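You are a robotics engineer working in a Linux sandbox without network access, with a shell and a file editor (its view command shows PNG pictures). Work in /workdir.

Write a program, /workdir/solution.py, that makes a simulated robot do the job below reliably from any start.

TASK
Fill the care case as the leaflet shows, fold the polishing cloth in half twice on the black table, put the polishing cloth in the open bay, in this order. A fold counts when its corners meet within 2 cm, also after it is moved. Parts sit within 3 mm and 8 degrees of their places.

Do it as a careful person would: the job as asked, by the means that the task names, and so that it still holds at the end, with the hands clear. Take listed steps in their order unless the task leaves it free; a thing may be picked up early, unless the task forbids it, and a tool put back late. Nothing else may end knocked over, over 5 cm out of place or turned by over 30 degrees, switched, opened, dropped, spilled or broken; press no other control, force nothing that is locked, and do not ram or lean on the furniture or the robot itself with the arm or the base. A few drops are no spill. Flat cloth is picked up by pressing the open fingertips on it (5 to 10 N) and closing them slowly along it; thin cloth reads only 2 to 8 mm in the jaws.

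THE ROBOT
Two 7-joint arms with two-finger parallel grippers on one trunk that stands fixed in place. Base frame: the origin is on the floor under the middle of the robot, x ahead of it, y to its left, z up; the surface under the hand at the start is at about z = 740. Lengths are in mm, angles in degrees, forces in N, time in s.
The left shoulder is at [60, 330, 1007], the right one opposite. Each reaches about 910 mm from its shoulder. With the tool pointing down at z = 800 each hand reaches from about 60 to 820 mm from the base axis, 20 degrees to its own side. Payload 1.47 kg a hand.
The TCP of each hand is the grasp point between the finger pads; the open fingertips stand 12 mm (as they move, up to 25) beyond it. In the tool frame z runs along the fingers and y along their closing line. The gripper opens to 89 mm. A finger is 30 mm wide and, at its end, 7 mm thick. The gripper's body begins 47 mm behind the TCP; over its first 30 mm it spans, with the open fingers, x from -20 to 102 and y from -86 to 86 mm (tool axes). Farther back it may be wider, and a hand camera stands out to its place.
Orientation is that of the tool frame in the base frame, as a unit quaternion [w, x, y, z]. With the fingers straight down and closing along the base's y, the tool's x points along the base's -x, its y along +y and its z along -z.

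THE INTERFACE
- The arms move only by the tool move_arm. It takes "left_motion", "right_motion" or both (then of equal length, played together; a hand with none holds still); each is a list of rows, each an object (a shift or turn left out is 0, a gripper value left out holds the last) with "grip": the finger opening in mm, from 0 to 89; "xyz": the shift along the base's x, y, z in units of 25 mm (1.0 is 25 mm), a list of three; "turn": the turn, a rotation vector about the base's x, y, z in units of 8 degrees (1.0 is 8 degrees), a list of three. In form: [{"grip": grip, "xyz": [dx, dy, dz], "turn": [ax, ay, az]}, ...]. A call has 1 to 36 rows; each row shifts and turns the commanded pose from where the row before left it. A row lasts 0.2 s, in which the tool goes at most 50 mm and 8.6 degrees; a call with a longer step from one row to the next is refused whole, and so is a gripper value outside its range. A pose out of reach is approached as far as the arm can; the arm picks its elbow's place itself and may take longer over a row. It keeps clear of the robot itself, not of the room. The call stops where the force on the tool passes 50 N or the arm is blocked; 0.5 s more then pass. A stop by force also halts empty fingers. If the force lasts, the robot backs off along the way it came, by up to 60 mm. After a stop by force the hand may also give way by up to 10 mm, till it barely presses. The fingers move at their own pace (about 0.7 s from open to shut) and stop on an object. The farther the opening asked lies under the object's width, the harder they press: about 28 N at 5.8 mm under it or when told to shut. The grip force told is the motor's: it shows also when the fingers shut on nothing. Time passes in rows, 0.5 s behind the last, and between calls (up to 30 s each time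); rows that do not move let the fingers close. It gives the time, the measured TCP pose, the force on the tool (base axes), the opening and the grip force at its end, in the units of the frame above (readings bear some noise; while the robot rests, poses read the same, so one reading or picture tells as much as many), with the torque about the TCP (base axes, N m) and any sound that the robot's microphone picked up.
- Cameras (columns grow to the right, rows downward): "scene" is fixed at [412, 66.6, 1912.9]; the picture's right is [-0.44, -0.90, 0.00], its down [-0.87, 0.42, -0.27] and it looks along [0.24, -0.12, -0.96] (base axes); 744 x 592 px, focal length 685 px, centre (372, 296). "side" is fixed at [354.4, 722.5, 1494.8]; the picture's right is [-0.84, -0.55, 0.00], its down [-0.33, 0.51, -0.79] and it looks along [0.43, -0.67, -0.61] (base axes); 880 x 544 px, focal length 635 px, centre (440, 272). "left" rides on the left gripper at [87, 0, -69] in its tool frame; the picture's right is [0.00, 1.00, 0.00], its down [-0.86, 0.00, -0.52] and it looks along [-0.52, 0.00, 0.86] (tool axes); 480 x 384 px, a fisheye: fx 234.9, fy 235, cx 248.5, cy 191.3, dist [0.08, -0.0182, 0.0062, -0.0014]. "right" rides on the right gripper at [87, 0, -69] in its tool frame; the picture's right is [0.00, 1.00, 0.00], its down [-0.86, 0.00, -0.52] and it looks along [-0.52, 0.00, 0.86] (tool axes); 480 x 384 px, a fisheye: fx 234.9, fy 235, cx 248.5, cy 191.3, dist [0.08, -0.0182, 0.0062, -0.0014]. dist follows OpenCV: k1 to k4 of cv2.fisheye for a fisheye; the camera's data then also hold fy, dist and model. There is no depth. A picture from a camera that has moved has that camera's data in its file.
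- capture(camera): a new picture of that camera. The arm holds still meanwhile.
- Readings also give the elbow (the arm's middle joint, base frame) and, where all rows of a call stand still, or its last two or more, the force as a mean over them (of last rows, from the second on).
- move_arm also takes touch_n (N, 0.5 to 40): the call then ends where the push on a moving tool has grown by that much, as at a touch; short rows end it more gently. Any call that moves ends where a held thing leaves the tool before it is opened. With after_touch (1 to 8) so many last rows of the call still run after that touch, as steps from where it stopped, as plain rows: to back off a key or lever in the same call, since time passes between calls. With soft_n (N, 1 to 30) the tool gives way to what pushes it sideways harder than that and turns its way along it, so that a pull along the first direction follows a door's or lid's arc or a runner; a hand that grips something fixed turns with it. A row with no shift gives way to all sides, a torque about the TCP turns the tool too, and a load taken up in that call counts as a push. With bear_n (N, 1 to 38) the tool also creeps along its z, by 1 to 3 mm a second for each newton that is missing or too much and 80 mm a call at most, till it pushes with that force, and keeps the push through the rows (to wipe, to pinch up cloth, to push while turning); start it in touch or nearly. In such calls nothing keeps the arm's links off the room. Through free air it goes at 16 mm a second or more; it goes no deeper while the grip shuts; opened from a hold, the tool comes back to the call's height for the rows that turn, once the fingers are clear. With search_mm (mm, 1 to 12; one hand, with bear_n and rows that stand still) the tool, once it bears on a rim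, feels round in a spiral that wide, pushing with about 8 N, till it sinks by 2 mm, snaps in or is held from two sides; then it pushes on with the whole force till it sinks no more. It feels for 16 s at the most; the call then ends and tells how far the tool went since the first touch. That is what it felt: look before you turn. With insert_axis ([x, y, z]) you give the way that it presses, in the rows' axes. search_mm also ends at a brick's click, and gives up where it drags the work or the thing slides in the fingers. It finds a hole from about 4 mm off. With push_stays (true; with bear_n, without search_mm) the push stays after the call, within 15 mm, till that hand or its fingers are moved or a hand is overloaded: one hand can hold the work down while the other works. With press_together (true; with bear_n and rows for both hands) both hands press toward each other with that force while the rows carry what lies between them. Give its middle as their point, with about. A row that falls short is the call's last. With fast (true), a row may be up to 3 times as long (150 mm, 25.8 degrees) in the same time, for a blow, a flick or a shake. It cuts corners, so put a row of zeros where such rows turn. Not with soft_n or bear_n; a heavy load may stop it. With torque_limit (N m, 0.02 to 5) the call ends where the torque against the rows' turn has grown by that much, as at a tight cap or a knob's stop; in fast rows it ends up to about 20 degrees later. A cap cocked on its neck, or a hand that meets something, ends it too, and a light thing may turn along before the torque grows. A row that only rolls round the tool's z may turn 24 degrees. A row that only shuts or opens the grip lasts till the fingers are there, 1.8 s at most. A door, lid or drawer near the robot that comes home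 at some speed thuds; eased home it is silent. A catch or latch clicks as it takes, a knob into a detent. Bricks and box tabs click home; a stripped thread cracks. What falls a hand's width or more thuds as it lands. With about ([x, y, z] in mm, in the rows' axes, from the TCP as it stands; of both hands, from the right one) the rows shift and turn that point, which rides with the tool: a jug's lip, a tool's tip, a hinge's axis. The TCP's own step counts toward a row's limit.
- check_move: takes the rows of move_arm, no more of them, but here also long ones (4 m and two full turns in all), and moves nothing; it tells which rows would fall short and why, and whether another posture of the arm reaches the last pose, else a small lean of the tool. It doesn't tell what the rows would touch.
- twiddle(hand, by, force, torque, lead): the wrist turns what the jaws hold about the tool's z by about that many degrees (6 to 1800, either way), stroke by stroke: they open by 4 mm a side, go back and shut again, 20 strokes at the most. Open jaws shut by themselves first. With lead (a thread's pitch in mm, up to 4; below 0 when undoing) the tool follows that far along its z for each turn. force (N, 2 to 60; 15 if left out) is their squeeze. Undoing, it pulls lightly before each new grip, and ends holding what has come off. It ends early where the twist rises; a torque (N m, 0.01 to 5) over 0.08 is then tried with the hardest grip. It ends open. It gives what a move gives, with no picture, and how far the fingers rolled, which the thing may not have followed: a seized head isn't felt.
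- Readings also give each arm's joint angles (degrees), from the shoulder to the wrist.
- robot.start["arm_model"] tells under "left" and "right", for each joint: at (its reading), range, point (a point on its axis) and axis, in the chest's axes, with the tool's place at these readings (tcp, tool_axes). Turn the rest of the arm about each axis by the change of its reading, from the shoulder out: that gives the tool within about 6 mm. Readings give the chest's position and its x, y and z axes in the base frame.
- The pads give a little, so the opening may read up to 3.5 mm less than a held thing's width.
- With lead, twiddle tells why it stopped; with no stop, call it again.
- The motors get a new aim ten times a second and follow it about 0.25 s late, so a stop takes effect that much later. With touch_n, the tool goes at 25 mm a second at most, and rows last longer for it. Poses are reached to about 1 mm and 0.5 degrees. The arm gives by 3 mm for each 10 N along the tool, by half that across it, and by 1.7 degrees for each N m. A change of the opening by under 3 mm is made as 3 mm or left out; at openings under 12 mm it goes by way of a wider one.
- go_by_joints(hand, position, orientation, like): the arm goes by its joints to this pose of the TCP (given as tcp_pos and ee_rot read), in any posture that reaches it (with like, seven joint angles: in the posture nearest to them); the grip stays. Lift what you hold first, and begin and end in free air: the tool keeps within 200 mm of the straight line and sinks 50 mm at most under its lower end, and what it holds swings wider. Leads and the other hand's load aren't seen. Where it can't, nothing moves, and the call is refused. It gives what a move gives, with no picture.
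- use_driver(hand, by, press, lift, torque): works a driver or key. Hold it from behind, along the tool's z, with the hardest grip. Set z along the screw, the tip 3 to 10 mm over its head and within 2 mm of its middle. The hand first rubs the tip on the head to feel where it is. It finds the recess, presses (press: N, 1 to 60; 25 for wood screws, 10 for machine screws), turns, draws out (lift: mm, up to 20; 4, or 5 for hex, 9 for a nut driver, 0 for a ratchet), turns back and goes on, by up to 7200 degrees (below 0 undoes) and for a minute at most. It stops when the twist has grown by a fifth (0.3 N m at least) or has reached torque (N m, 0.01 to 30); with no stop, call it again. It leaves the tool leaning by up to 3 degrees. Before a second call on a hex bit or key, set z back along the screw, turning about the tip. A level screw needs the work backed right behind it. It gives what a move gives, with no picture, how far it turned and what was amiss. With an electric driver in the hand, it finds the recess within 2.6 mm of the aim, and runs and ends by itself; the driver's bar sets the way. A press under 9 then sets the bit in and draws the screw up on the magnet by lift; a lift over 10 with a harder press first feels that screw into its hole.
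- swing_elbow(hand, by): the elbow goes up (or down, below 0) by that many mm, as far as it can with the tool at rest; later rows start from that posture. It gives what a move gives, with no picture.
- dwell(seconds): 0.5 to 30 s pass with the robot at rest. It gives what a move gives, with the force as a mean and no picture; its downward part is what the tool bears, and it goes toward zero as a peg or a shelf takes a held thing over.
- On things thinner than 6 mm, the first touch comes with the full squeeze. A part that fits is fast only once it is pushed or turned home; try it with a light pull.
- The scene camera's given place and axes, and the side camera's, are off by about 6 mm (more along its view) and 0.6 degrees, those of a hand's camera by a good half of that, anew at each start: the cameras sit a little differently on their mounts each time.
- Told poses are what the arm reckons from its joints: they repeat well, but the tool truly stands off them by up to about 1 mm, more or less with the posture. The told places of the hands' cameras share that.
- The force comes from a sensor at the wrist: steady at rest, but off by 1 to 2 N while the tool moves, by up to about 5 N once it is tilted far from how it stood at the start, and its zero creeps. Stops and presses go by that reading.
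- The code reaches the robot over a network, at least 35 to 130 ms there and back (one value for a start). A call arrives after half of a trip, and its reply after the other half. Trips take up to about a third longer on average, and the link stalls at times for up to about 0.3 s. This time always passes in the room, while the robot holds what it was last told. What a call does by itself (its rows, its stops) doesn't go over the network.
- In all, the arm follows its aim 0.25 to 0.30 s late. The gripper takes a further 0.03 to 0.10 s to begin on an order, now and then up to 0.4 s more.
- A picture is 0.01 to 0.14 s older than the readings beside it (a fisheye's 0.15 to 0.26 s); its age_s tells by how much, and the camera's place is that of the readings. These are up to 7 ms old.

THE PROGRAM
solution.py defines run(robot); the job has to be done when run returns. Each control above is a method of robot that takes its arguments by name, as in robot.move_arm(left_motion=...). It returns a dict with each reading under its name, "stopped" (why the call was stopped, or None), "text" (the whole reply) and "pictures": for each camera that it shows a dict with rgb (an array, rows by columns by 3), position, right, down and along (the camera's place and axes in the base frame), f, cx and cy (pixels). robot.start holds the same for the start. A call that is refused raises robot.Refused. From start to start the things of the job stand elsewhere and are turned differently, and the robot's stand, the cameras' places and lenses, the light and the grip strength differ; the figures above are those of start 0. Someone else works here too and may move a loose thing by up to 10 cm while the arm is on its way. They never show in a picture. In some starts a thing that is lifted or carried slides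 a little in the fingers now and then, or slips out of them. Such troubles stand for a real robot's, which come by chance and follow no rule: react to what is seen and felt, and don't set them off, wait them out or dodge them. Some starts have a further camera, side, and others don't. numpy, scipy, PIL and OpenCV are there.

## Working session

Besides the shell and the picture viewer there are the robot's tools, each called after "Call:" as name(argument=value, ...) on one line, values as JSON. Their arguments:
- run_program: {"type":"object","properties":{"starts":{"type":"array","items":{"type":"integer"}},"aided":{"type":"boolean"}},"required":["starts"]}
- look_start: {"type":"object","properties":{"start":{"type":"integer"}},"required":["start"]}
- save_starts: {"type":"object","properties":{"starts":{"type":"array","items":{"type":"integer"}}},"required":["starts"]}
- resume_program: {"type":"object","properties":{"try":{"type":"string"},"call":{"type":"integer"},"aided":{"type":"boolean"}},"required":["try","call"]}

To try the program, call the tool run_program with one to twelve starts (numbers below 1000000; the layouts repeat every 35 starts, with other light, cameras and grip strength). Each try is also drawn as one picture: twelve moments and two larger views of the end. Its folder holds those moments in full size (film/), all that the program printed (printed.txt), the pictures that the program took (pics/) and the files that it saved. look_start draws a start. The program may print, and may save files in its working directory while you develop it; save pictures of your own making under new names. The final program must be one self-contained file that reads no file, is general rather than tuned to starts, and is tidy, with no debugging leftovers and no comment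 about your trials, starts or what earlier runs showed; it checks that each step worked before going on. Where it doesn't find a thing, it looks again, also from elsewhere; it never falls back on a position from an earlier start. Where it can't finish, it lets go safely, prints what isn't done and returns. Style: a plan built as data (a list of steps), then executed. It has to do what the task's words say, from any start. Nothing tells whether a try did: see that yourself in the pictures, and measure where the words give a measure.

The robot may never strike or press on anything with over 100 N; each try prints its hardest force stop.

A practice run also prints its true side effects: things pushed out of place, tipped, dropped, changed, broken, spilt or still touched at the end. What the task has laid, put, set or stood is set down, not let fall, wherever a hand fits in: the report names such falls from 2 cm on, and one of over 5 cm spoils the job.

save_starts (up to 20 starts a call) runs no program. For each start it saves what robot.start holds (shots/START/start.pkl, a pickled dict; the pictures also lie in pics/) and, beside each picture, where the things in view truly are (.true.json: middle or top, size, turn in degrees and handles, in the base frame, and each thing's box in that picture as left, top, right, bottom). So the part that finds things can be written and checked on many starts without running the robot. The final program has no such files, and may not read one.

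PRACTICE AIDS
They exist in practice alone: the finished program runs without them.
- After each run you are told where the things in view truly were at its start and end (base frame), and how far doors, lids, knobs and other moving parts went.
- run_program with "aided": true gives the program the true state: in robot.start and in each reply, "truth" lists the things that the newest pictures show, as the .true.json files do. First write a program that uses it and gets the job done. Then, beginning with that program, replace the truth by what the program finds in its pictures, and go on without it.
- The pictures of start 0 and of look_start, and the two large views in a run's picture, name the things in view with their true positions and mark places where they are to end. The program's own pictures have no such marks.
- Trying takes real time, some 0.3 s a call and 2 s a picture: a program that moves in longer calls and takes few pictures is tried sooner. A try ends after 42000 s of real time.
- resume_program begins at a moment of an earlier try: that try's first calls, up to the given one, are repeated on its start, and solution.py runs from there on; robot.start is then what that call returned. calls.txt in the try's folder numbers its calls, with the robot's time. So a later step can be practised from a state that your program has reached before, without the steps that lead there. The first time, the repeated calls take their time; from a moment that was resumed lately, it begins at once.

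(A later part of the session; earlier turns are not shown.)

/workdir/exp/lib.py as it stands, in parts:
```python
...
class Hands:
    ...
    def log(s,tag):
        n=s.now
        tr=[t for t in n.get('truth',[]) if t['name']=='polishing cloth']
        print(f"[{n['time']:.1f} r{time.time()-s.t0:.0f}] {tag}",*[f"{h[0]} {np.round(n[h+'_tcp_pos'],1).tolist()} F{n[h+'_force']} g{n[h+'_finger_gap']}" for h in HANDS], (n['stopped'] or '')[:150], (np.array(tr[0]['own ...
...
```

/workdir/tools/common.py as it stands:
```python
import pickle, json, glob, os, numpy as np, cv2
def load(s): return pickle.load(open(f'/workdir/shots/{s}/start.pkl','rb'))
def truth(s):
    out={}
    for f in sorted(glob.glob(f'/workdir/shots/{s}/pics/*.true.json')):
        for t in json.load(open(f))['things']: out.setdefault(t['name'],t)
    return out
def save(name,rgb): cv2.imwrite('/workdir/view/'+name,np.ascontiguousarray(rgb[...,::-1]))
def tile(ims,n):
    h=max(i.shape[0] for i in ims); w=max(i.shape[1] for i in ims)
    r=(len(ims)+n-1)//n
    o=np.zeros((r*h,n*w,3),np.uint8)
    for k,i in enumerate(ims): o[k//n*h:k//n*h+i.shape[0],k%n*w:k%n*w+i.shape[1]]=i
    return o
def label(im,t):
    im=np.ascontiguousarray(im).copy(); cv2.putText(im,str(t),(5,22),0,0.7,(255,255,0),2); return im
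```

Call:
run_program(starts=[1,27,13,22], aided=true)

```text
start 1: the program ran to its end; ended at 48 s after 43 calls; force stops 0; side effects: none; picture: runs/004_start1/film.png
truly, at the start (base frame, mm): care case middle [668.0, -293.0, 760.0], turned 107.0 degrees; groove wash bottle middle [569.0, 278.0, 789.0], turned 128.0 degrees; stylus drops vial middle [530.0, 510.0, 770.0], turned -6.0 degrees; bubble level middle [627.0, 426.0, 756.0], turned 90.0 degrees; singles adapter middle [445.0, 291.0, 759.0], turned -22.0 degrees; tip putty pot middle [752.0, 194.0, 760.0], turned 25.0 degrees; groove brush middle [443.0, 471.0, 759.0], turned -10.0 degrees; polishing cloth middle [600.0, 55.0, 756.0], its own corners [[579.0, 166.0, 741.0], [599.0, 69.0, 741.0], [704.0, -52.0, 741.0], [492.0, 5.0, 741.0]], 30% lying open; black table top [750.0, -20.0, 740.0], turned -90.0 degrees; open bay top [727.0, -275.0, 748.0], turned 107.0 degrees
truly, at the end (base frame, mm): care case middle [668.0, -293.0, 760.0], turned 107.0 degrees; groove wash bottle middle [569.0, 278.0, 789.0], turned 128.0 degrees; stylus drops vial middle [530.0, 510.0, 770.0], turned -6.0 degrees; bubble level middle [627.0, 426.0, 756.0], turned 90.0 degrees; singles adapter middle [445.0, 291.0, 759.0], turned -22.0 degrees; tip putty pot middle [752.0, 194.0, 760.0], turned 25.0 degrees; groove brush middle [443.0, 471.0, 759.0], turned -10.0 degrees; polishing cloth middle [602.0, 56.0, 756.0], its own corners [[579.0, 166.0, 741.0], [599.0, 68.0, 741.0], [714.0, -43.0, 741.0], [492.0, 5.0, 741.0]], 31% lying open; black table top [750.0, -20.0, 740.0], turned -90.0 degrees; open bay top [727.0, -275.0, 748.0], turned 107.0 degrees
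, [492, 5, 741]], 0.31)
[32.5 r123] move l [599.4, 197.0, 1099.1] F[-0.1, 0.1, -0.1] g0.0 r [599.6, -35.1, 1103.9] F[-0.1, -0.1, 0.0] g30.0  ([[579, 166, 741], [599, 68, 741], [714, -43, 741], [492, 5, 741]], 0.31)
[33.7 r126] move l [599.1, 202.1, 1098.4] F[-0.1, 0.0, 0.1] g0.0 r [599.4, -39.7, 1104.1] F[0.0, 0.0, -0.1] g30.0  ([[579, 166, 741], [599, 68, 741], [714, -43, 741], [492, 5, 741]], 0.31)
[34.9 r128] move l [599.0, 207.7, 1098.4] F[-0.1, 0.7, 0.2] g0.0 r [599.4, -45.0, 1104.4] F[-0.1, 0.0, 0.0] g30.0  ([[579, 166, 741], [599, 68, 741], [714, -43, 741], [492, 5, 741]], 0.31)
[36.0 r131] move l [599.5, 211.9, 1098.5] F[0.2, 0.3, -0.2] g0.0 r [599.9, -49.7, 1104.0] F[-0.1, -0.1, 0.1] g30.0  ([[579, 166, 741], [599, 68, 741], [714, -43, 741], [492, 5, 741]], 0.31)
[37.2 r134] move l [599.0, 217.2, 1098.4] F[-0.3, 0.1, -0.2] g0.0 r [599.6, -54.7, 1104.3] F[-0.1, -0.3, -0.4] g30.0  ([[579, 166, 741], [599, 68, 741], [714, -43, 741], [492, 5, 741]], 0.31)
[38.4 r137] move l [599.3, 221.9, 1098.3] F[0.0, 0.2, 0.0] g0.0 r [599.9, -59.8, 1104.2] F[0.2, -0.1, -0.3] g30.0  ([[579, 166, 741], [599, 68, 741], [714, -43, 741], [492, 5, 741]], 0.31)
[39.6 r140] move l [599.1, 226.7, 1098.5] F[-0.4, -0.1, -0.1] g0.0 r [599.4, -64.6, 1104.4] F[-0.1, 0.0, -0.3] g30.0  ([[579, 166, 741], [599, 68, 741], [714, -43, 741], [492, 5, 741]], 0.31)
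[40.8 r143] move l [599.0, 232.4, 1098.7] F[-0.1, 0.3, 0.2] g0.0 r [599.5, -69.6, 1103.9] F[-0.1, 0.0, -0.1] g30.0  ([[579, 166, 741], [599, 68, 741], [714, -43, 741], [492, 5, 741]], 0.31)
[41.9 r146] move l [599.7, 236.7, 1098.6] F[-0.3, 0.1, 0.0] g0.0 r [600.0, -74.7, 1103.6] F[0.0, -0.1, -0.1] g30.0  ([[579, 166, 741], [599, 68, 741], [714, -43, 741], [492, 5, 741]], 0.31)
[43.1 r149] move l [599.0, 242.0, 1098.9] F[-0.2, 0.2, -0.2] g0.0 r [599.3, -79.9, 1103.7] F[0.1, -0.3, 0.2] g30.0  ([[579, 166, 741], [599, 68, 741], [714, -43, 741], [492, 5, 741]], 0.31)
[45.0 r158] move l [677.2, 239.7, 1092.6] F[0.0, -0.1, -0.3] g0.0 r [650.0, -79.4, 1099.2] F[0.0, -0.7, -0.4] g30.0  ([[579, 166, 741], [599, 68, 741], [714, -43, 741], [492, 5, 741]], 0.31)
[46.5 r165] grip l [677.1, 239.7, 1092.5] F[0.0, 0.2, -0.5] g34.8 r [649.8, -79.4, 1099.6] F[-0.3, -0.4, -0.1] g34.8  ([[579, 166, 741], [599, 68, 741], [714, -43, 741], [492, 5, 741]], 0.31)
[47.7 r169] move l [638.7, 277.4, 1167.0] F[-0.4, 0.2, 0.0] g34.8 r [610.9, -117.3, 1173.2] F[0.2, -0.1, 0.7] g34.8  ([[579, 166, 741], [599, 68, 741], [714, -43, 741], [492, 5, 741]], 0.31)

start 27: the program ran to its end; ended at 45 s after 43 calls; force stops 0; side effects: none; picture: runs/004_start27/film.png
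truly, at the start (base frame, mm): care case middle [667.0, -274.0, 760.0], turned -9.0 degrees; groove wash bottle middle [529.0, 245.0, 789.0], turned -102.0 degrees; stylus drops vial middle [664.0, 399.0, 770.0], turned -89.0 degrees; bubble level middle [556.0, 338.0, 756.0], turned 89.0 degrees; singles adapter middle [811.0, 239.0, 759.0], turned 91.0 degrees; tip putty pot middle [519.0, 392.0, 760.0], turned 180.0 degrees; groove brush middle [748.0, 360.0, 759.0], turned 147.0 degrees; polishing cloth middle [600.0, 105.0, 756.0], its own corners [[579.0, 216.0, 741.0], [599.0, 119.0, 741.0], [704.0, -2.0, 741.0], [492.0, 55.0, 741.0]], 30% lying open; black table top [750.0, 30.0, 740.0], turned -90.0 degrees; open bay top [658.0, -335.0, 748.0], turned -9.0 degrees
truly, at the end (base frame, mm): care case middle [667.0, -274.0, 760.0], turned -9.0 degrees; groove wash bottle middle [529.0, 245.0, 789.0], turned -102.0 degrees; stylus drops vial middle [664.0, 399.0, 770.0], turned -89.0 degrees; bubble level middle [556.0, 338.0, 756.0], turned 89.0 degrees; singles adapter middle [811.0, 239.0, 759.0], turned 91.0 degrees; tip putty pot middle [519.0, 392.0, 760.0], turned 180.0 degrees; groove brush middle [748.0, 360.0, 759.0], turned 147.0 degrees; polishing cloth middle [601.0, 106.0, 756.0], its own corners [[579.0, 216.0, 741.0], [598.0, 119.0, 741.0], [711.0, 4.0, 741.0], [492.0, 55.0, 741.0]], 31% lying open; black table top [750.0, 30.0, 740.0], turned -90.0 degrees; open bay top [658.0, -335.0, 748.0], turned -9.0 degrees; care kit leaflet middle [968.0, 139.0, 873.0], turned -90.0 degrees
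9, 741], [711, 4, 741], [492, 55, 741]], 0.31)
[29.2 r106] move l [599.2, 244.6, 1104.1] F[0.2, 0.0, -0.5] g0.0 r [589.4, 13.8, 1083.1] F[0.1, -0.1, -0.3] g0.0  ([[579, 216, 741], [598, 119, 741], [711, 4, 741], [492, 55, 741]], 0.31)
[30.4 r110] move l [599.9, 249.7, 1103.9] F[0.1, -0.4, -0.1] g0.0 r [589.0, 8.3, 1082.9] F[0.1, 0.0, -0.1] g0.0  ([[579, 216, 741], [598, 119, 741], [711, 4, 741], [492, 55, 741]], 0.31)
[31.7 r113] move l [599.4, 254.5, 1104.1] F[0.1, 0.2, -0.2] g0.0 r [589.5, 3.8, 1082.8] F[-0.1, 0.1, 0.0] g0.0  ([[579, 216, 741], [598, 119, 741], [711, 4, 741], [492, 55, 741]], 0.31)
[32.9 r117] move l [599.1, 259.5, 1104.1] F[0.0, -0.4, 0.2] g0.0 r [589.6, -1.3, 1082.8] F[0.0, 0.1, -0.1] g0.0  ([[579, 216, 741], [598, 119, 741], [711, 4, 741], [492, 55, 741]], 0.31)
[34.2 r120] move l [600.1, 264.7, 1104.1] F[0.1, -0.1, -0.2] g0.0 r [588.9, -6.7, 1083.5] F[-0.1, -0.1, -0.2] g0.0  ([[579, 216, 741], [598, 119, 741], [711, 4, 741], [492, 55, 741]], 0.31)
[35.4 r123] move l [599.7, 269.9, 1103.8] F[0.2, 0.1, -0.1] g0.0 r [589.2, -11.4, 1083.1] F[-0.1, 0.0, -0.1] g0.0  ([[579, 216, 741], [598, 119, 741], [711, 4, 741], [492, 55, 741]], 0.31)
[36.7 r126] move l [599.3, 274.4, 1103.9] F[0.2, -0.2, -0.2] g0.0 r [589.2, -16.4, 1083.0] F[0.1, -0.1, 0.0] g0.0  ([[579, 216, 741], [598, 119, 741], [711, 4, 741], [492, 55, 741]], 0.31)
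[37.9 r129] move l [599.8, 279.5, 1104.1] F[-0.1, -0.2, -0.1] g0.0 r [589.2, -21.5, 1082.9] F[0.0, 0.1, 0.1] g0.0  ([[579, 216, 741], [598, 119, 741], [711, 4, 741], [492, 55, 741]], 0.31)
[39.1 r132] move l [599.5, 284.8, 1103.7] F[-0.1, 0.2, 0.0] g0.0 r [589.3, -26.5, 1082.8] F[-0.3, -0.1, 0.0] g0.0  ([[579, 216, 741], [598, 119, 741], [711, 4, 741], [492, 55, 741]], 0.31)
[40.4 r135] move l [599.5, 289.6, 1103.8] F[0.1, -0.3, -0.2] g0.0 r [589.2, -31.6, 1083.1] F[0.0, 0.1, 0.0] g0.0  ([[579, 216, 741], [598, 119, 741], [711, 4, 741], [492, 55, 741]], 0.31)
[42.6 r145] move l [689.3, 287.9, 1096.4] F[-0.1, 0.0, 0.0] g0.0 r [664.3, -30.5, 1075.0] F[0.1, -0.1, -0.2] g0.0  ([[579, 216, 741], [598, 119, 741], [711, 4, 741], [492, 55, 741]], 0.31)
[44.2 r152] grip l [689.2, 287.6, 1096.7] F[0.1, -0.1, 0.2] g34.7 r [664.3, -30.7, 1076.1] F[0.0, -0.1, 0.2] g34.7  ([[579, 216, 741], [598, 119, 741], [711, 4, 741], [492, 55, 741]], 0.31)
[45.2 r156] move l [675.4, 300.5, 1120.3] F[-0.2, 0.3, -0.2] g34.7 r [647.2, -47.2, 1108.6] F[-0.1, 0.0, -0.4] g34.7  ([[579, 216, 741], [598, 119, 741], [711, 4, 741], [492, 55, 741]], 0.31)

start 13: the program ran to its end; ended at 42 s after 43 calls; force stops 0; side effects: none; picture: runs/004_start13/film.png
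truly, at the start (base frame, mm): care case middle [631.0, -365.0, 760.0], turned -139.0 degrees; groove wash bottle middle [671.0, 424.0, 789.0], turned 23.0 degrees; stylus drops vial middle [658.0, 188.0, 770.0], turned -42.0 degrees; bubble level middle [502.0, 407.0, 756.0], turned -62.0 degrees; singles adapter middle [397.0, 112.0, 759.0], turned -97.0 degrees; tip putty pot middle [599.0, 399.0, 760.0], turned 77.0 degrees; groove brush middle [428.0, 499.0, 759.0], turned -85.0 degrees; polishing cloth middle [602.0, 91.0, 757.0], its own corners [[580.0, 206.0, 741.0], [590.0, 96.0, 741.0], [710.0, 2.0, 741.0], [507.0, 62.0, 741.0]], 28% lying open; black table top [700.0, 30.0, 740.0], turned -90.0 degrees; open bay top [591.0, -318.0, 748.0], turned -139.0 degrees
truly, at the end (base frame, mm): care case middle [631.0, -365.0, 760.0], turned -139.0 degrees; groove wash bottle middle [671.0, 424.0, 789.0], turned 23.0 degrees; stylus drops vial middle [658.0, 188.0, 770.0], turned -42.0 degrees; bubble level middle [502.0, 407.0, 756.0], turned -62.0 degrees; singles adapter middle [397.0, 112.0, 759.0], turned -97.0 degrees; tip putty pot middle [599.0, 399.0, 760.0], turned 77.0 degrees; groove brush middle [428.0, 499.0, 759.0], turned -85.0 degrees; polishing cloth middle [602.0, 91.0, 757.0], its own corners [[580.0, 206.0, 741.0], [590.0, 96.0, 741.0], [710.0, 2.0, 741.0], [507.0, 62.0, 741.0]], 28% lying open; black table top [700.0, 30.0, 740.0], turned -90.0 degrees; open bay top [591.0, -318.0, 748.0], turned -139.0 degrees; care kit leaflet middle [885.0, 145.0, 873.0], turned -97.0 degrees
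  ([[580, 206, 741], [590, 96, 741], [710, 2, 741], [507, 62, 741]], 0.28)
[25.8 r68] move l [308.6, 615.0, 1227.9] F[-0.2, 0.2, 0.3] g30.1 r [542.1, 38.0, 1024.4] F[-0.2, -0.1, 0.1] g0.0  ([[580, 206, 741], [590, 96, 741], [710, 2, 741], [507, 62, 741]], 0.28)
[26.6 r70] move l [308.5, 615.0, 1227.9] F[0.0, 0.1, 0.3] g30.1 r [542.4, 33.2, 1023.3] F[-0.2, -0.2, 0.2] g0.0  ([[580, 206, 741], [590, 96, 741], [710, 2, 741], [507, 62, 741]], 0.28)
[28.1 r73] move l [307.0, 619.0, 1226.8] F[-0.3, 0.3, 0.2] g30.1 r [542.6, 27.9, 1023.6] F[-0.6, 0.0, 0.2] g0.0  ([[580, 206, 741], [590, 96, 741], [710, 2, 741], [507, 62, 741]], 0.28)
[29.1 r75] move l [307.0, 618.9, 1226.8] F[-0.3, 0.3, 0.2] g30.1 r [542.3, 23.2, 1024.3] F[-0.2, -0.1, 0.2] g0.0  ([[580, 206, 741], [590, 96, 741], [710, 2, 741], [507, 62, 741]], 0.28)
[30.5 r79] move l [306.5, 623.4, 1225.9] F[0.0, 0.2, 0.0] g30.1 r [542.7, 18.2, 1023.6] F[-0.5, 0.3, 0.5] g0.0  ([[580, 206, 741], [590, 96, 741], [710, 2, 741], [507, 62, 741]], 0.28)
[31.4 r82] move l [306.5, 623.5, 1225.9] F[-0.1, 0.1, 0.1] g30.1 r [542.0, 13.2, 1023.8] F[-0.3, 0.2, 0.2] g0.0  ([[580, 206, 741], [590, 96, 741], [710, 2, 741], [507, 62, 741]], 0.28)
[32.8 r85] move l [304.9, 627.5, 1225.1] F[0.1, 0.2, 0.3] g30.1 r [542.0, 8.2, 1023.8] F[-0.2, -0.2, 0.4] g0.0  ([[580, 206, 741], [590, 96, 741], [710, 2, 741], [507, 62, 741]], 0.28)
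[33.7 r87] move l [304.9, 627.5, 1225.1] F[0.1, 0.2, 0.2] g30.1 r [542.5, 2.5, 1023.3] F[-0.2, -0.2, 0.2] g0.0  ([[580, 206, 741], [590, 96, 741], [710, 2, 741], [507, 62, 741]], 0.28)
[35.1 r91] move l [304.3, 632.5, 1225.0] F[0.1, 0.1, 0.3] g30.1 r [542.0, -1.7, 1023.5] F[-0.2, -0.1, 0.3] g0.0  ([[580, 206, 741], [590, 96, 741], [710, 2, 741], [507, 62, 741]], 0.28)
[36.0 r93] move l [304.3, 632.5, 1224.9] F[0.1, 0.1, 0.3] g30.1 r [543.0, -7.0, 1023.3] F[-0.2, 0.1, 0.4] g0.0  ([[580, 206, 741], [590, 96, 741], [710, 2, 741], [507, 62, 741]], 0.28)
[38.3 r104] move l [306.5, 631.8, 1224.0] F[-0.2, 0.2, 0.0] g30.1 r [569.0, -6.2, 1022.2] F[-0.4, -0.2, 0.2] g0.0  ([[580, 206, 741], [590, 96, 741], [710, 2, 741], [507, 62, 741]], 0.28)
[40.1 r112] grip l [306.5, 631.8, 1224.0] F[-0.3, 0.3, 0.0] g34.7 r [568.8, -6.2, 1023.1] F[-0.6, -0.5, 0.2] g34.7  ([[580, 206, 741], [590, 96, 741], [710, 2, 741], [507, 62, 741]], 0.28)
[41.8 r115] move l [300.4, 634.6, 1230.9] F[-0.2, 0.3, 0.3] g34.7 r [551.6, -23.4, 1054.1] F[-0.1, -0.4, 0.1] g34.7  ([[580, 206, 741], [590, 96, 741], [710, 2, 741], [507, 62, 741]], 0.28)

start 22: the program ran to its end; ended at 44 s after 43 calls; force stops 0; side effects: none; picture: runs/004_start22/film.png
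truly, at the start (base frame, mm): care case middle [528.0, -340.0, 760.0], turned 113.0 degrees; groove wash bottle middle [385.0, 226.0, 789.0], turned 29.0 degrees; stylus drops vial middle [692.0, 294.0, 770.0], turned 89.0 degrees; bubble level middle [576.0, 281.0, 756.0], turned -16.0 degrees; singles adapter middle [348.0, 297.0, 759.0], turned 142.0 degrees; tip putty pot middle [585.0, 475.0, 760.0], turned 130.0 degrees; groove brush middle [728.0, 120.0, 759.0], turned -16.0 degrees; polishing cloth middle [500.0, 5.0, 756.0], its own corners [[479.0, 116.0, 741.0], [499.0, 19.0, 741.0], [604.0, -102.0, 741.0], [392.0, -45.0, 741.0]], 30% lying open; black table top [650.0, -70.0, 740.0], turned -90.0 degrees; open bay top [584.0, -316.0, 748.0], turned 113.0 degrees; care kit leaflet middle [857.0, -135.0, 873.0], turned -93.0 degrees
truly, at the end (base frame, mm): care case middle [528.0, -340.0, 760.0], turned 113.0 degrees; groove wash bottle middle [385.0, 226.0, 789.0], turned 29.0 degrees; stylus drops vial middle [692.0, 294.0, 770.0], turned 89.0 degrees; bubble level middle [576.0, 281.0, 756.0], turned -16.0 degrees; singles adapter middle [348.0, 297.0, 759.0], turned 142.0 degrees; tip putty pot middle [585.0, 475.0, 760.0], turned 130.0 degrees; groove brush middle [728.0, 120.0, 759.0], turned -16.0 degrees; polishing cloth middle [545.0, -114.0, 758.0], its own corners [[491.0, -102.0, 741.0], [569.0, -84.0, 741.0], [543.0, -117.0, 741.0], [457.0, -147.0, 743.0]], 23% lying open; black table top [650.0, -70.0, 740.0], turned -90.0 degrees; open bay top [584.0, -316.0, 748.0], turned 113.0 degrees; care kit leaflet middle [857.0, -135.0, 873.0], turned -93.0 degrees
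.4, 1213.7] F[0.1, 0.2, 0.1] g30.5 r [490.0, -81.6, 1062.6] F[0.1, 0.5, 0.1] g2.0  ([[491, -68, 830], [553, -76, 743], [525, -76, 788], [469, -43, 1011]], 0.17)
[31.5 r164] move l [404.8, 625.2, 1213.1] F[0.0, 0.3, 0.1] g30.5 r [490.0, -86.7, 1062.5] F[0.3, 0.5, 0.0] g2.0  ([[490, -67, 830], [553, -76, 743], [529, -74, 788], [469, -48, 1011]], 0.17)
[32.9 r173] move l [404.9, 629.8, 1211.9] F[0.1, -0.1, 0.1] g30.5 r [490.5, -91.7, 1062.4] F[-0.2, 0.4, 0.0] g2.0  ([[490, -74, 830], [553, -76, 742], [532, -80, 788], [469, -53, 1011]], 0.17)
[33.7 r177] move l [404.9, 629.8, 1211.9] F[-0.1, 0.1, 0.0] g30.5 r [490.8, -96.9, 1062.2] F[0.0, 0.3, -0.3] g2.0  ([[495, -87, 830], [553, -76, 742], [530, -92, 788], [470, -59, 1010]], 0.17)
[35.1 r185] move l [404.7, 634.1, 1210.0] F[0.1, -0.1, -0.1] g30.5 r [490.5, -101.0, 1062.2] F[0.0, 0.7, -0.2] g2.0  ([[492, -86, 830], [553, -76, 742], [529, -89, 788], [470, -63, 1010]], 0.17)
[35.9 r189] move l [404.7, 634.1, 1210.0] F[0.0, -0.1, 0.0] g30.5 r [490.9, -106.4, 1062.0] F[-0.4, 0.2, 0.1] g2.0  ([[497, -100, 830], [553, -76, 741], [529, -101, 787], [470, -69, 1009]], 0.16)
[37.3 r198] move l [404.9, 639.7, 1209.2] F[-0.1, 0.2, 0.1] g30.5 r [490.1, -112.2, 1062.1] F[-0.2, 0.3, -0.2] g2.0  ([[494, -100, 830], [553, -76, 741], [529, -99, 788], [469, -74, 1010]], 0.16)
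[38.1 r203] move l [404.9, 639.7, 1209.2] F[0.1, 0.1, 0.1] g30.5 r [490.5, -117.3, 1062.0] F[-0.1, 0.0, -0.2] g2.0  ([[499, -111, 830], [553, -76, 741], [529, -112, 787], [470, -79, 1009]], 0.16)
[39.5 r212] move l [405.3, 644.4, 1208.2] F[-0.2, 0.1, 0.0] g30.5 r [490.4, -121.4, 1062.3] F[0.2, 0.1, 0.0] g2.0  ([[496, -110, 830], [553, -76, 741], [529, -109, 788], [470, -84, 1010]], 0.16)
[40.3 r216] move l [404.3, 645.1, 1208.0] F[0.0, 0.5, 0.1] g30.5 r [490.6, -127.0, 1061.9] F[0.1, 0.0, 0.2] g2.0  ([[498, -121, 830], [553, -76, 741], [527, -123, 787], [470, -89, 1009]], 0.16)
[41.8 r232] move l [405.6, 645.1, 1206.9] F[0.1, 0.2, -0.1] g30.5 r [516.3, -125.7, 1060.6] F[-0.4, 0.5, -0.3] g2.0  ([[518, -111, 828], [568, -85, 744], [561, -122, 786], [495, -88, 1009]], 0.16)
[43.4 r249] grip l [405.5, 644.9, 1207.2] F[0.2, 0.4, 0.0] g34.4 r [516.5, -126.0, 1060.5] F[-0.3, 0.2, -0.2] g34.7  ([[491, -102, 741], [569, -84, 741], [543, -117, 741], [457, -147, 743]], 0.23)
[44.3 r252] move l [403.1, 646.6, 1209.8] F[0.2, 0.4, -0.1] g34.4 r [499.2, -142.2, 1092.7] F[0.0, 0.1, 0.0] g34.7  ([[491, -102, 741], [569, -84, 741], [543, -117, 741], [457, -147, 743]], 0.23)
```

```bash
cd /workdir; ls runs; cat runs/*_start27/printed.txt
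```

```text
003_start0
004_start1
004_start13
004_start22
004_start27
[2.7 r6] move l [449.5, 400.0, 999.8] F[0.2, 0.2, -0.1] g88.7 r [449.6, -300.0, 999.6] F[0.1, -0.2, 0.2] g88.7  ([[579, 216, 741], [599, 119, 741], [704, -2, 741], [492, 55, 741]], 0.3)
[5.3 r11] move l [687.4, 13.7, 789.6] F[0.2, -0.1, 0.1] g29.9 r [450.0, -299.8, 1000.6] F[0.3, 0.0, 0.0] g88.7  ([[579, 216, 741], [599, 119, 741], [704, -2, 741], [492, 55, 741]], 0.3)
[7.3 r20] touch l [688.0, 13.8, 767.2] F[0.2, -0.3, 1.0] g29.9 r [449.9, -299.8, 1000.5] F[0.2, -0.1, -0.1] g88.7 stopped in row 6 (left hand): the force on the tool changed by as much as was asked; the commanded pose now lies on the row's line, as far along as th ([[579, 216, 741], [599, 119, 741], [704, -2, 741], [492, 55, 741]], 0.3)
[10.7 r44] grip l [688.3, 12.9, 767.1] F[-1.5, 0.3, 6.5] g8.2 r [449.8, -299.8, 1000.6] F[0.1, 0.1, 0.0] g88.7  ([[579, 216, 741], [598, 119, 741], [712, 6, 741], [492, 55, 741]], 0.3)
[11.8 r53] move l [686.5, 14.2, 790.4] F[0.0, 0.0, -0.6] g0.0 r [450.0, -299.8, 1000.5] F[0.1, 0.1, 0.0] g88.7 stopped in row 3 (left hand): the held thing left the tool; the commanded pose is now the measured one ([[579, 216, 741], [598, 119, 741], [711, 4, 741], [492, 55, 741]], 0.31)
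[15.5 r63] move l [683.6, 58.0, 814.6] F[0.2, -0.2, -0.3] g0.0 r [450.0, -299.8, 1000.5] F[0.0, 0.0, -0.1] g88.7  ([[579, 216, 741], [598, 119, 741], [711, 4, 741], [492, 55, 741]], 0.31)
[17.1 r68] move l [683.9, 58.1, 814.6] F[0.4, -0.1, -0.2] g0.0 r [503.6, 22.4, 932.1] F[-0.3, 0.3, -0.6] g29.9  ([[579, 216, 741], [598, 119, 741], [711, 4, 741], [492, 55, 741]], 0.31)
[19.1 r73] touch l [683.5, 58.4, 814.4] F[0.3, 0.2, -0.2] g0.0 r [504.8, 21.3, 903.9] F[-0.1, 0.0, -0.1] g29.9  ([[579, 216, 741], [598, 119, 741], [711, 4, 741], [492, 55, 741]], 0.31)
[22.3 r82] grip l [683.5, 58.3, 814.4] F[0.2, 0.2, -0.3] g0.0 r [504.6, 21.0, 870.3] F[0.0, 0.1, 0.2] g0.0  ([[579, 216, 741], [598, 119, 741], [711, 4, 741], [492, 55, 741]], 0.31)
[23.6 r88] move l [683.5, 58.3, 814.4] F[0.2, 0.0, -0.3] g0.0 r [505.0, 20.8, 900.9] F[0.0, -0.2, 0.0] g0.0  ([[579, 216, 741], [598, 119, 741], [711, 4, 741], [492, 55, 741]], 0.31)
[26.5 r98] move l [599.9, 230.0, 1103.7] F[0.8, -0.2, -0.2] g0.0 r [589.4, 28.3, 1083.2] F[-0.2, 0.0, 0.0] g0.0  ([[579, 216, 741], [598, 119, 741], [711, 4, 741], [492, 55, 741]], 0.31)
[28.0 r104] move l [599.4, 239.8, 1104.1] F[0.0, 0.2, 0.2] g0.0 r [589.5, 18.2, 1083.2] F[0.0, 0.0, -0.2] g0.0  ([[579, 216, 741], [598, 119, 741], [711, 4, 741], [492, 55, 741]], 0.31)
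[29.2 r106] move l [599.2, 244.6, 1104.1] F[0.2, 0.0, -0.5] g0.0 r [589.4, 13.8, 1083.1] F[0.1, -0.1, -0.3] g0.0  ([[579, 216, 741], [598, 119, 741], [711, 4, 741], [492, 55, 741]], 0.31)
[30.4 r110] move l [599.9, 249.7, 1103.9] F[0.1, -0.4, -0.1] g0.0 r [589.0, 8.3, 1082.9] F[0.1, 0.0, -0.1] g0.0  ([[579, 216, 741], [598, 119, 741], [711, 4, 741], [492, 55, 741]], 0.31)
[31.7 r113] move l [599.4, 254.5, 1104.1] F[0.1, 0.2, -0.2] g0.0 r [589.5, 3.8, 1082.8] F[-0.1, 0.1, 0.0] g0.0  ([[579, 216, 741], [598, 119, 741], [711, 4, 741], [492, 55, 741]], 0.31)
[32.9 r117] move l [599.1, 259.5, 1104.1] F[0.0, -0.4, 0.2] g0.0 r [589.6, -1.3, 1082.8] F[0.0, 0.1, -0.1] g0.0  ([[579, 216, 741], [598, 119, 741], [711, 4, 741], [492, 55, 741]], 0.31)
[34.2 r120] move l [600.1, 264.7, 1104.1] F[0.1, -0.1, -0.2] g0.0 r [588.9, -6.7, 1083.5] F[-0.1, -0.1, -0.2] g0.0  ([[579, 216, 741], [598, 119, 741], [711, 4, 741], [492, 55, 741]], 0.31)
[35.4 r123] move l [599.7, 269.9, 1103.8] F[0.2, 0.1, -0.1] g0.0 r [589.2, -11.4, 1083.1] F[-0.1, 0.0, -0.1] g0.0  ([[579, 216, 741], [598, 119, 741], [711, 4, 741], [492, 55, 741]], 0.31)
[36.7 r126] move l [599.3, 274.4, 1103.9] F[0.2, -0.2, -0.2] g0.0 r [589.2, -16.4, 1083.0] F[0.1, -0.1, 0.0] g0.0  ([[579, 216, 741], [598, 119, 741], [711, 4, 741], [492, 55, 741]], 0.31)
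[37.9 r129] move l [599.8, 279.5, 1104.1] F[-0.1, -0.2, -0.1] g0.0 r [589.2, -21.5, 1082.9] F[0.0, 0.1, 0.1] g0.0  ([[579, 216, 741], [598, 119, 741], [711, 4, 741], [492, 55, 741]], 0.31)
[39.1 r132] move l [599.5, 284.8, 1103.7] F[-0.1, 0.2, 0.0] g0.0 r [589.3, -26.5, 1082.8] F[-0.3, -0.1, 0.0] g0.0  ([[579, 216, 741], [598, 119, 741], [711, 4, 741], [492, 55, 741]], 0.31)
[40.4 r135] move l [599.5, 289.6, 1103.8] F[0.1, -0.3, -0.2] g0.0 r [589.2, -31.6, 1083.1] F[0.0, 0.1, 0.0] g0.0  ([[579, 216, 741], [598, 119, 741], [711, 4, 741], [492, 55, 741]], 0.31)
[42.6 r145] move l [689.3, 287.9, 1096.4] F[-0.1, 0.0, 0.0] g0.0 r [664.3, -30.5, 1075.0] F[0.1, -0.1, -0.2] g0.0  ([[579, 216, 741], [598, 119, 741], [711, 4, 741], [492, 55, 741]], 0.31)
[44.2 r152] grip l [689.2, 287.6, 1096.7] F[0.1, -0.1, 0.2] g34.7 r [664.3, -30.7, 1076.1] F[0.0, -0.1, 0.2] g34.7  ([[579, 216, 741], [598, 119, 741], [711, 4, 741], [492, 55, 741]], 0.31)
[45.2 r156] move l [675.4, 300.5, 1120.3] F[-0.2, 0.3, -0.2] g34.7 r [647.2, -47.2, 1108.6] F[-0.1, 0.0, -0.4] g34.7  ([[579, 216, 741], [598, 119, 741], [711, 4, 741], [492, 55, 741]], 0.31)
```

```bash
cd /workdir
cat >> tools/common.py <<'E'
def pics(run,pat='*'):
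    return sorted(f for f in glob.glob(f'/workdir/runs/{run}/pics/{pat}.png'))
def rd(f): return cv2.imread(f)[...,::-1].copy()
def pic(f):
    p=json.load(open(f[:-4]+'.json')); p['rgb']=rd(f); return p
def zoom(im,k): return cv2.resize(im,None,fx=k,fy=k,interpolation=cv2.INTER_CUBIC if k>1 else cv2.INTER_AREA)
def nm(f): return os.path.basename(f)[:-4]
E
cd tools; python3 -c "
from common import *
for s in range(0,40,3):
    d=load(s); print(s,d['left_ee_rot'],d['left_joint angles'],d['right_ee_rot'],d['right_joint angles'])
ims=[]
for r,c in (('004_start27','left'),('004_start1','left'),('004_start22','right')):
    fs=pics(r,'*'+c)[1:4]
    ims+=[label(zoom(rd(f)[120:320,130:370],2.5),nm(f)) for f in fs]
save('a.png',tile(ims,3))
"; sed -n 2,5p ../runs/004_start1/printed.txt | cut -c1-200;  sed -n 6,11p ../runs/004_start22/printed.txt | cut -c1-300
```

```text
0 [0.0, -0.001, 1.0, 0.0] [41.0, -9.3, -13.1, 119.1, -2.2, 70.0, -151.0] [0.001, 0.001, 1.0, 0.0] [84.4, -25.5, -49.9, 116.9, -19.5, 80.7, -139.2]
3 [0.0, -0.002, 1.0, 0.001] [103.6, -33.4, -85.3, 107.1, -34.1, 78.3, -152.7] [0.0, 0.0, 1.0, 0.0] [36.1, -9.2, 3.9, 108.0, 0.7, 81.2, -140.1]
6 [0.0, -0.002, 1.0, 0.001] [39.5, -12.2, -13.4, 122.7, -3.1, 69.3, -152.2] [0.001, 0.001, 1.0, 0.0] [101.3, -30.2, -86.1, 108.4, -31.1, 76.0, -155.9]
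9 [0.0, 0.0, 1.0, 0.0] [30.2, -20.7, -18.5, 129.8, -6.9, 70.1, -164.9] [0.0, -0.001, 1.0, 0.0] [52.8, -9.2, -24.0, 121.4, -4.0, 67.2, -149.5]
12 [0.0, 0.0, 1.0, 0.0] [-35.0, 7.5, -2.8, 99.9, 0.4, 72.7, 142.1] [0.0, 0.0, 1.0, 0.0] [76.6, -38.3, -44.8, 125.8, -26.0, 84.2, -138.5]
15 [0.0, 0.0, 1.0, 0.0] [39.2, -17.1, -14.9, 121.7, -4.5, 74.9, -154.0] [0.001, 0.001, 1.0, 0.0] [85.0, -23.4, -49.7, 113.4, -17.9, 82.5, -139.9]
18 [0.001, -0.001, 1.0, 0.0] [83.2, -38.0, -48.4, 123.2, -27.6, 84.9, -135.6] [-0.001, 0.001, 1.0, -0.001] [30.3, -5.1, -0.5, 115.9, -0.1, 69.3, -150.1]
21 [0.0, 0.001, 1.0, 0.0] [4.9, 6.0, 22.9, 102.8, -2.5, 71.7, -151.6] [0.002, 0.001, 1.0, 0.0] [76.3, -40.0, -41.7, 119.5, -25.4, 92.2, -139.1]
24 [0.0, 0.0, 1.0, 0.0] [70.6, -31.7, -51.4, 121.4, -24.6, 80.6, -152.0] [0.0, 0.0, 1.0, 0.0] [53.1, -9.8, -24.5, 120.8, -4.4, 68.2, -149.4]
27 [0.001, 0.001, 1.0, 0.0] [71.2, -26.1, -50.6, 118.9, -20.2, 79.0, -152.4] [0.001, 0.0, 1.0, 0.0] [82.7, -23.6, -50.5, 122.2, -18.8, 74.1, -140.1]
30 [0.0, 0.0, 1.0, -0.001] [39.5, -10.7, -13.1, 124.8, -2.6, 65.7, -152.3] [0.001, 0.001, 1.0, 0.001] [110.4, -39.8, -86.4, 95.9, -39.8, 87.7, -153.0]
33 [0.0, 0.0, 1.0, 0.0] [37.8, -19.5, -14.5, 116.5, -4.9, 82.5, -155.3] [0.0, 0.0, 1.0, 0.0] [80.7, -31.0, -46.4, 118.4, -22.1, 84.6, -139.1]
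36 [-0.001, 0.0, 1.0, 0.0] [35.7, -27.0, -16.3, 125.6, -7.4, 80.6, -157.7] [0.001, 0.001, 1.0, -0.001] [83.5, -26.3, -48.4, 115.1, -19.6, 83.5, -139.5]
39 [0.0, 0.0, 1.0, 0.0] [61.3, -25.4, -22.9, 120.1, -9.7, 83.7, -138.5] [0.0, 0.0, 1.0, 0.0] [62.6, -33.4, -24.4, 120.8, -13.1, 90.1, -138.2]
[5.1 r10] move l [687.0, -36.0, 792.1] F[0.2, 0.5, 1.1] g30.0 r [449.4, -299.3, 1000.0] F[-0.5, -0.1, 0.1] g88.8  ([[579, 166, 741], [599, 69, 741], [704, -52, 741], [492, 5, 741]], 0.3)
[7.0 r20] touch l [686.3, -34.8, 768.3] F[0.1, 0.2, 0.7] g30.0 r [449.5, -299.5, 1000.0] F[-0.4, -0.1, 0.1] g88.8 stopped in row 6 (left hand): the force on the tool changed by as much as was asked; t
[15.1 r66] grip l [686.9, -37.7, 767.1] F[-1.8, -0.4, 6.6] g1.2 r [449.4, -299.5, 1000.0] F[-0.3, -0.4, 0.1] g88.8  ([[579, 166, 741], [599, 68, 741], [715, -44, 741], [492, 5, 741]], 0.31)
[16.4 r74] move l [686.7, -34.9, 791.5] F[-0.2, 0.2, -0.3] g0.0 r [449.6, -299.5, 999.9] F[-0.1, -0.1, -0.2] g88.8  ([[579, 166, 741], [599, 68, 741], [714, -43, 741], [492, 5, 741]], 0.31)
[11.5 r29] move l [469.2, 482.5, 1000.3] F[0.4, 0.0, 0.2] g30.5 r [470.9, -302.2, 1010.4] F[-0.3, -0.1, 0.5] g88.8  ([[479, 116, 741], [499, 19, 741], [604, -102, 741], [392, -45, 741]], 0.3)
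[13.3 r33] move l [469.2, 482.2, 1000.3] F[0.3, 0.4, 0.3] g30.5 r [433.1, -36.9, 799.9] F[0.1, 0.4, -0.1] g30.0  ([[479, 116, 741], [499, 19, 741], [604, -102, 741], [392, -45, 741]], 0.3)
[15.2 r41] touch l [468.9, 482.1, 1000.0] F[0.4, 0.2, 0.2] g30.5 r [433.3, -38.2, 769.6] F[-0.1, 0.3, 0.2] g30.0  ([[479, 116, 741], [498, 19, 741], [604, -102, 741], [391, -45, 741]], 0.3)
[24.1 r110] grip l [468.9, 482.0, 1000.1] F[0.3, 0.2, 0.2] g30.5 r [434.0, -37.3, 765.5] F[-0.4, -0.4, 5.8] g2.5  ([[479, 116, 741], [498, 19, 741], [604, -102, 741], [392, -42, 741]], 0.28)
[25.4 r122] move l [468.9, 482.0, 1000.0] F[0.3, 0.2, 0.4] g30.5 r [433.0, -38.0, 792.2] F[-0.2, 0.1, 0.2] g2.0  ([[479, 116, 741], [499, 19, 741], [604, -102, 741], [401, -21, 741]], 0.29)
[27.7 r139] move l [404.4, 610.5, 1215.8] F[-0.3, 0.1, 0.0] g30.5 r [490.5, -67.5, 1062.4] F[-0.1, 0.3, 0.1] g2.0  ([[480, -47, 829], [551, -75, 742], [533, -62, 789], [467, -28, 1014]], 0.17)
```

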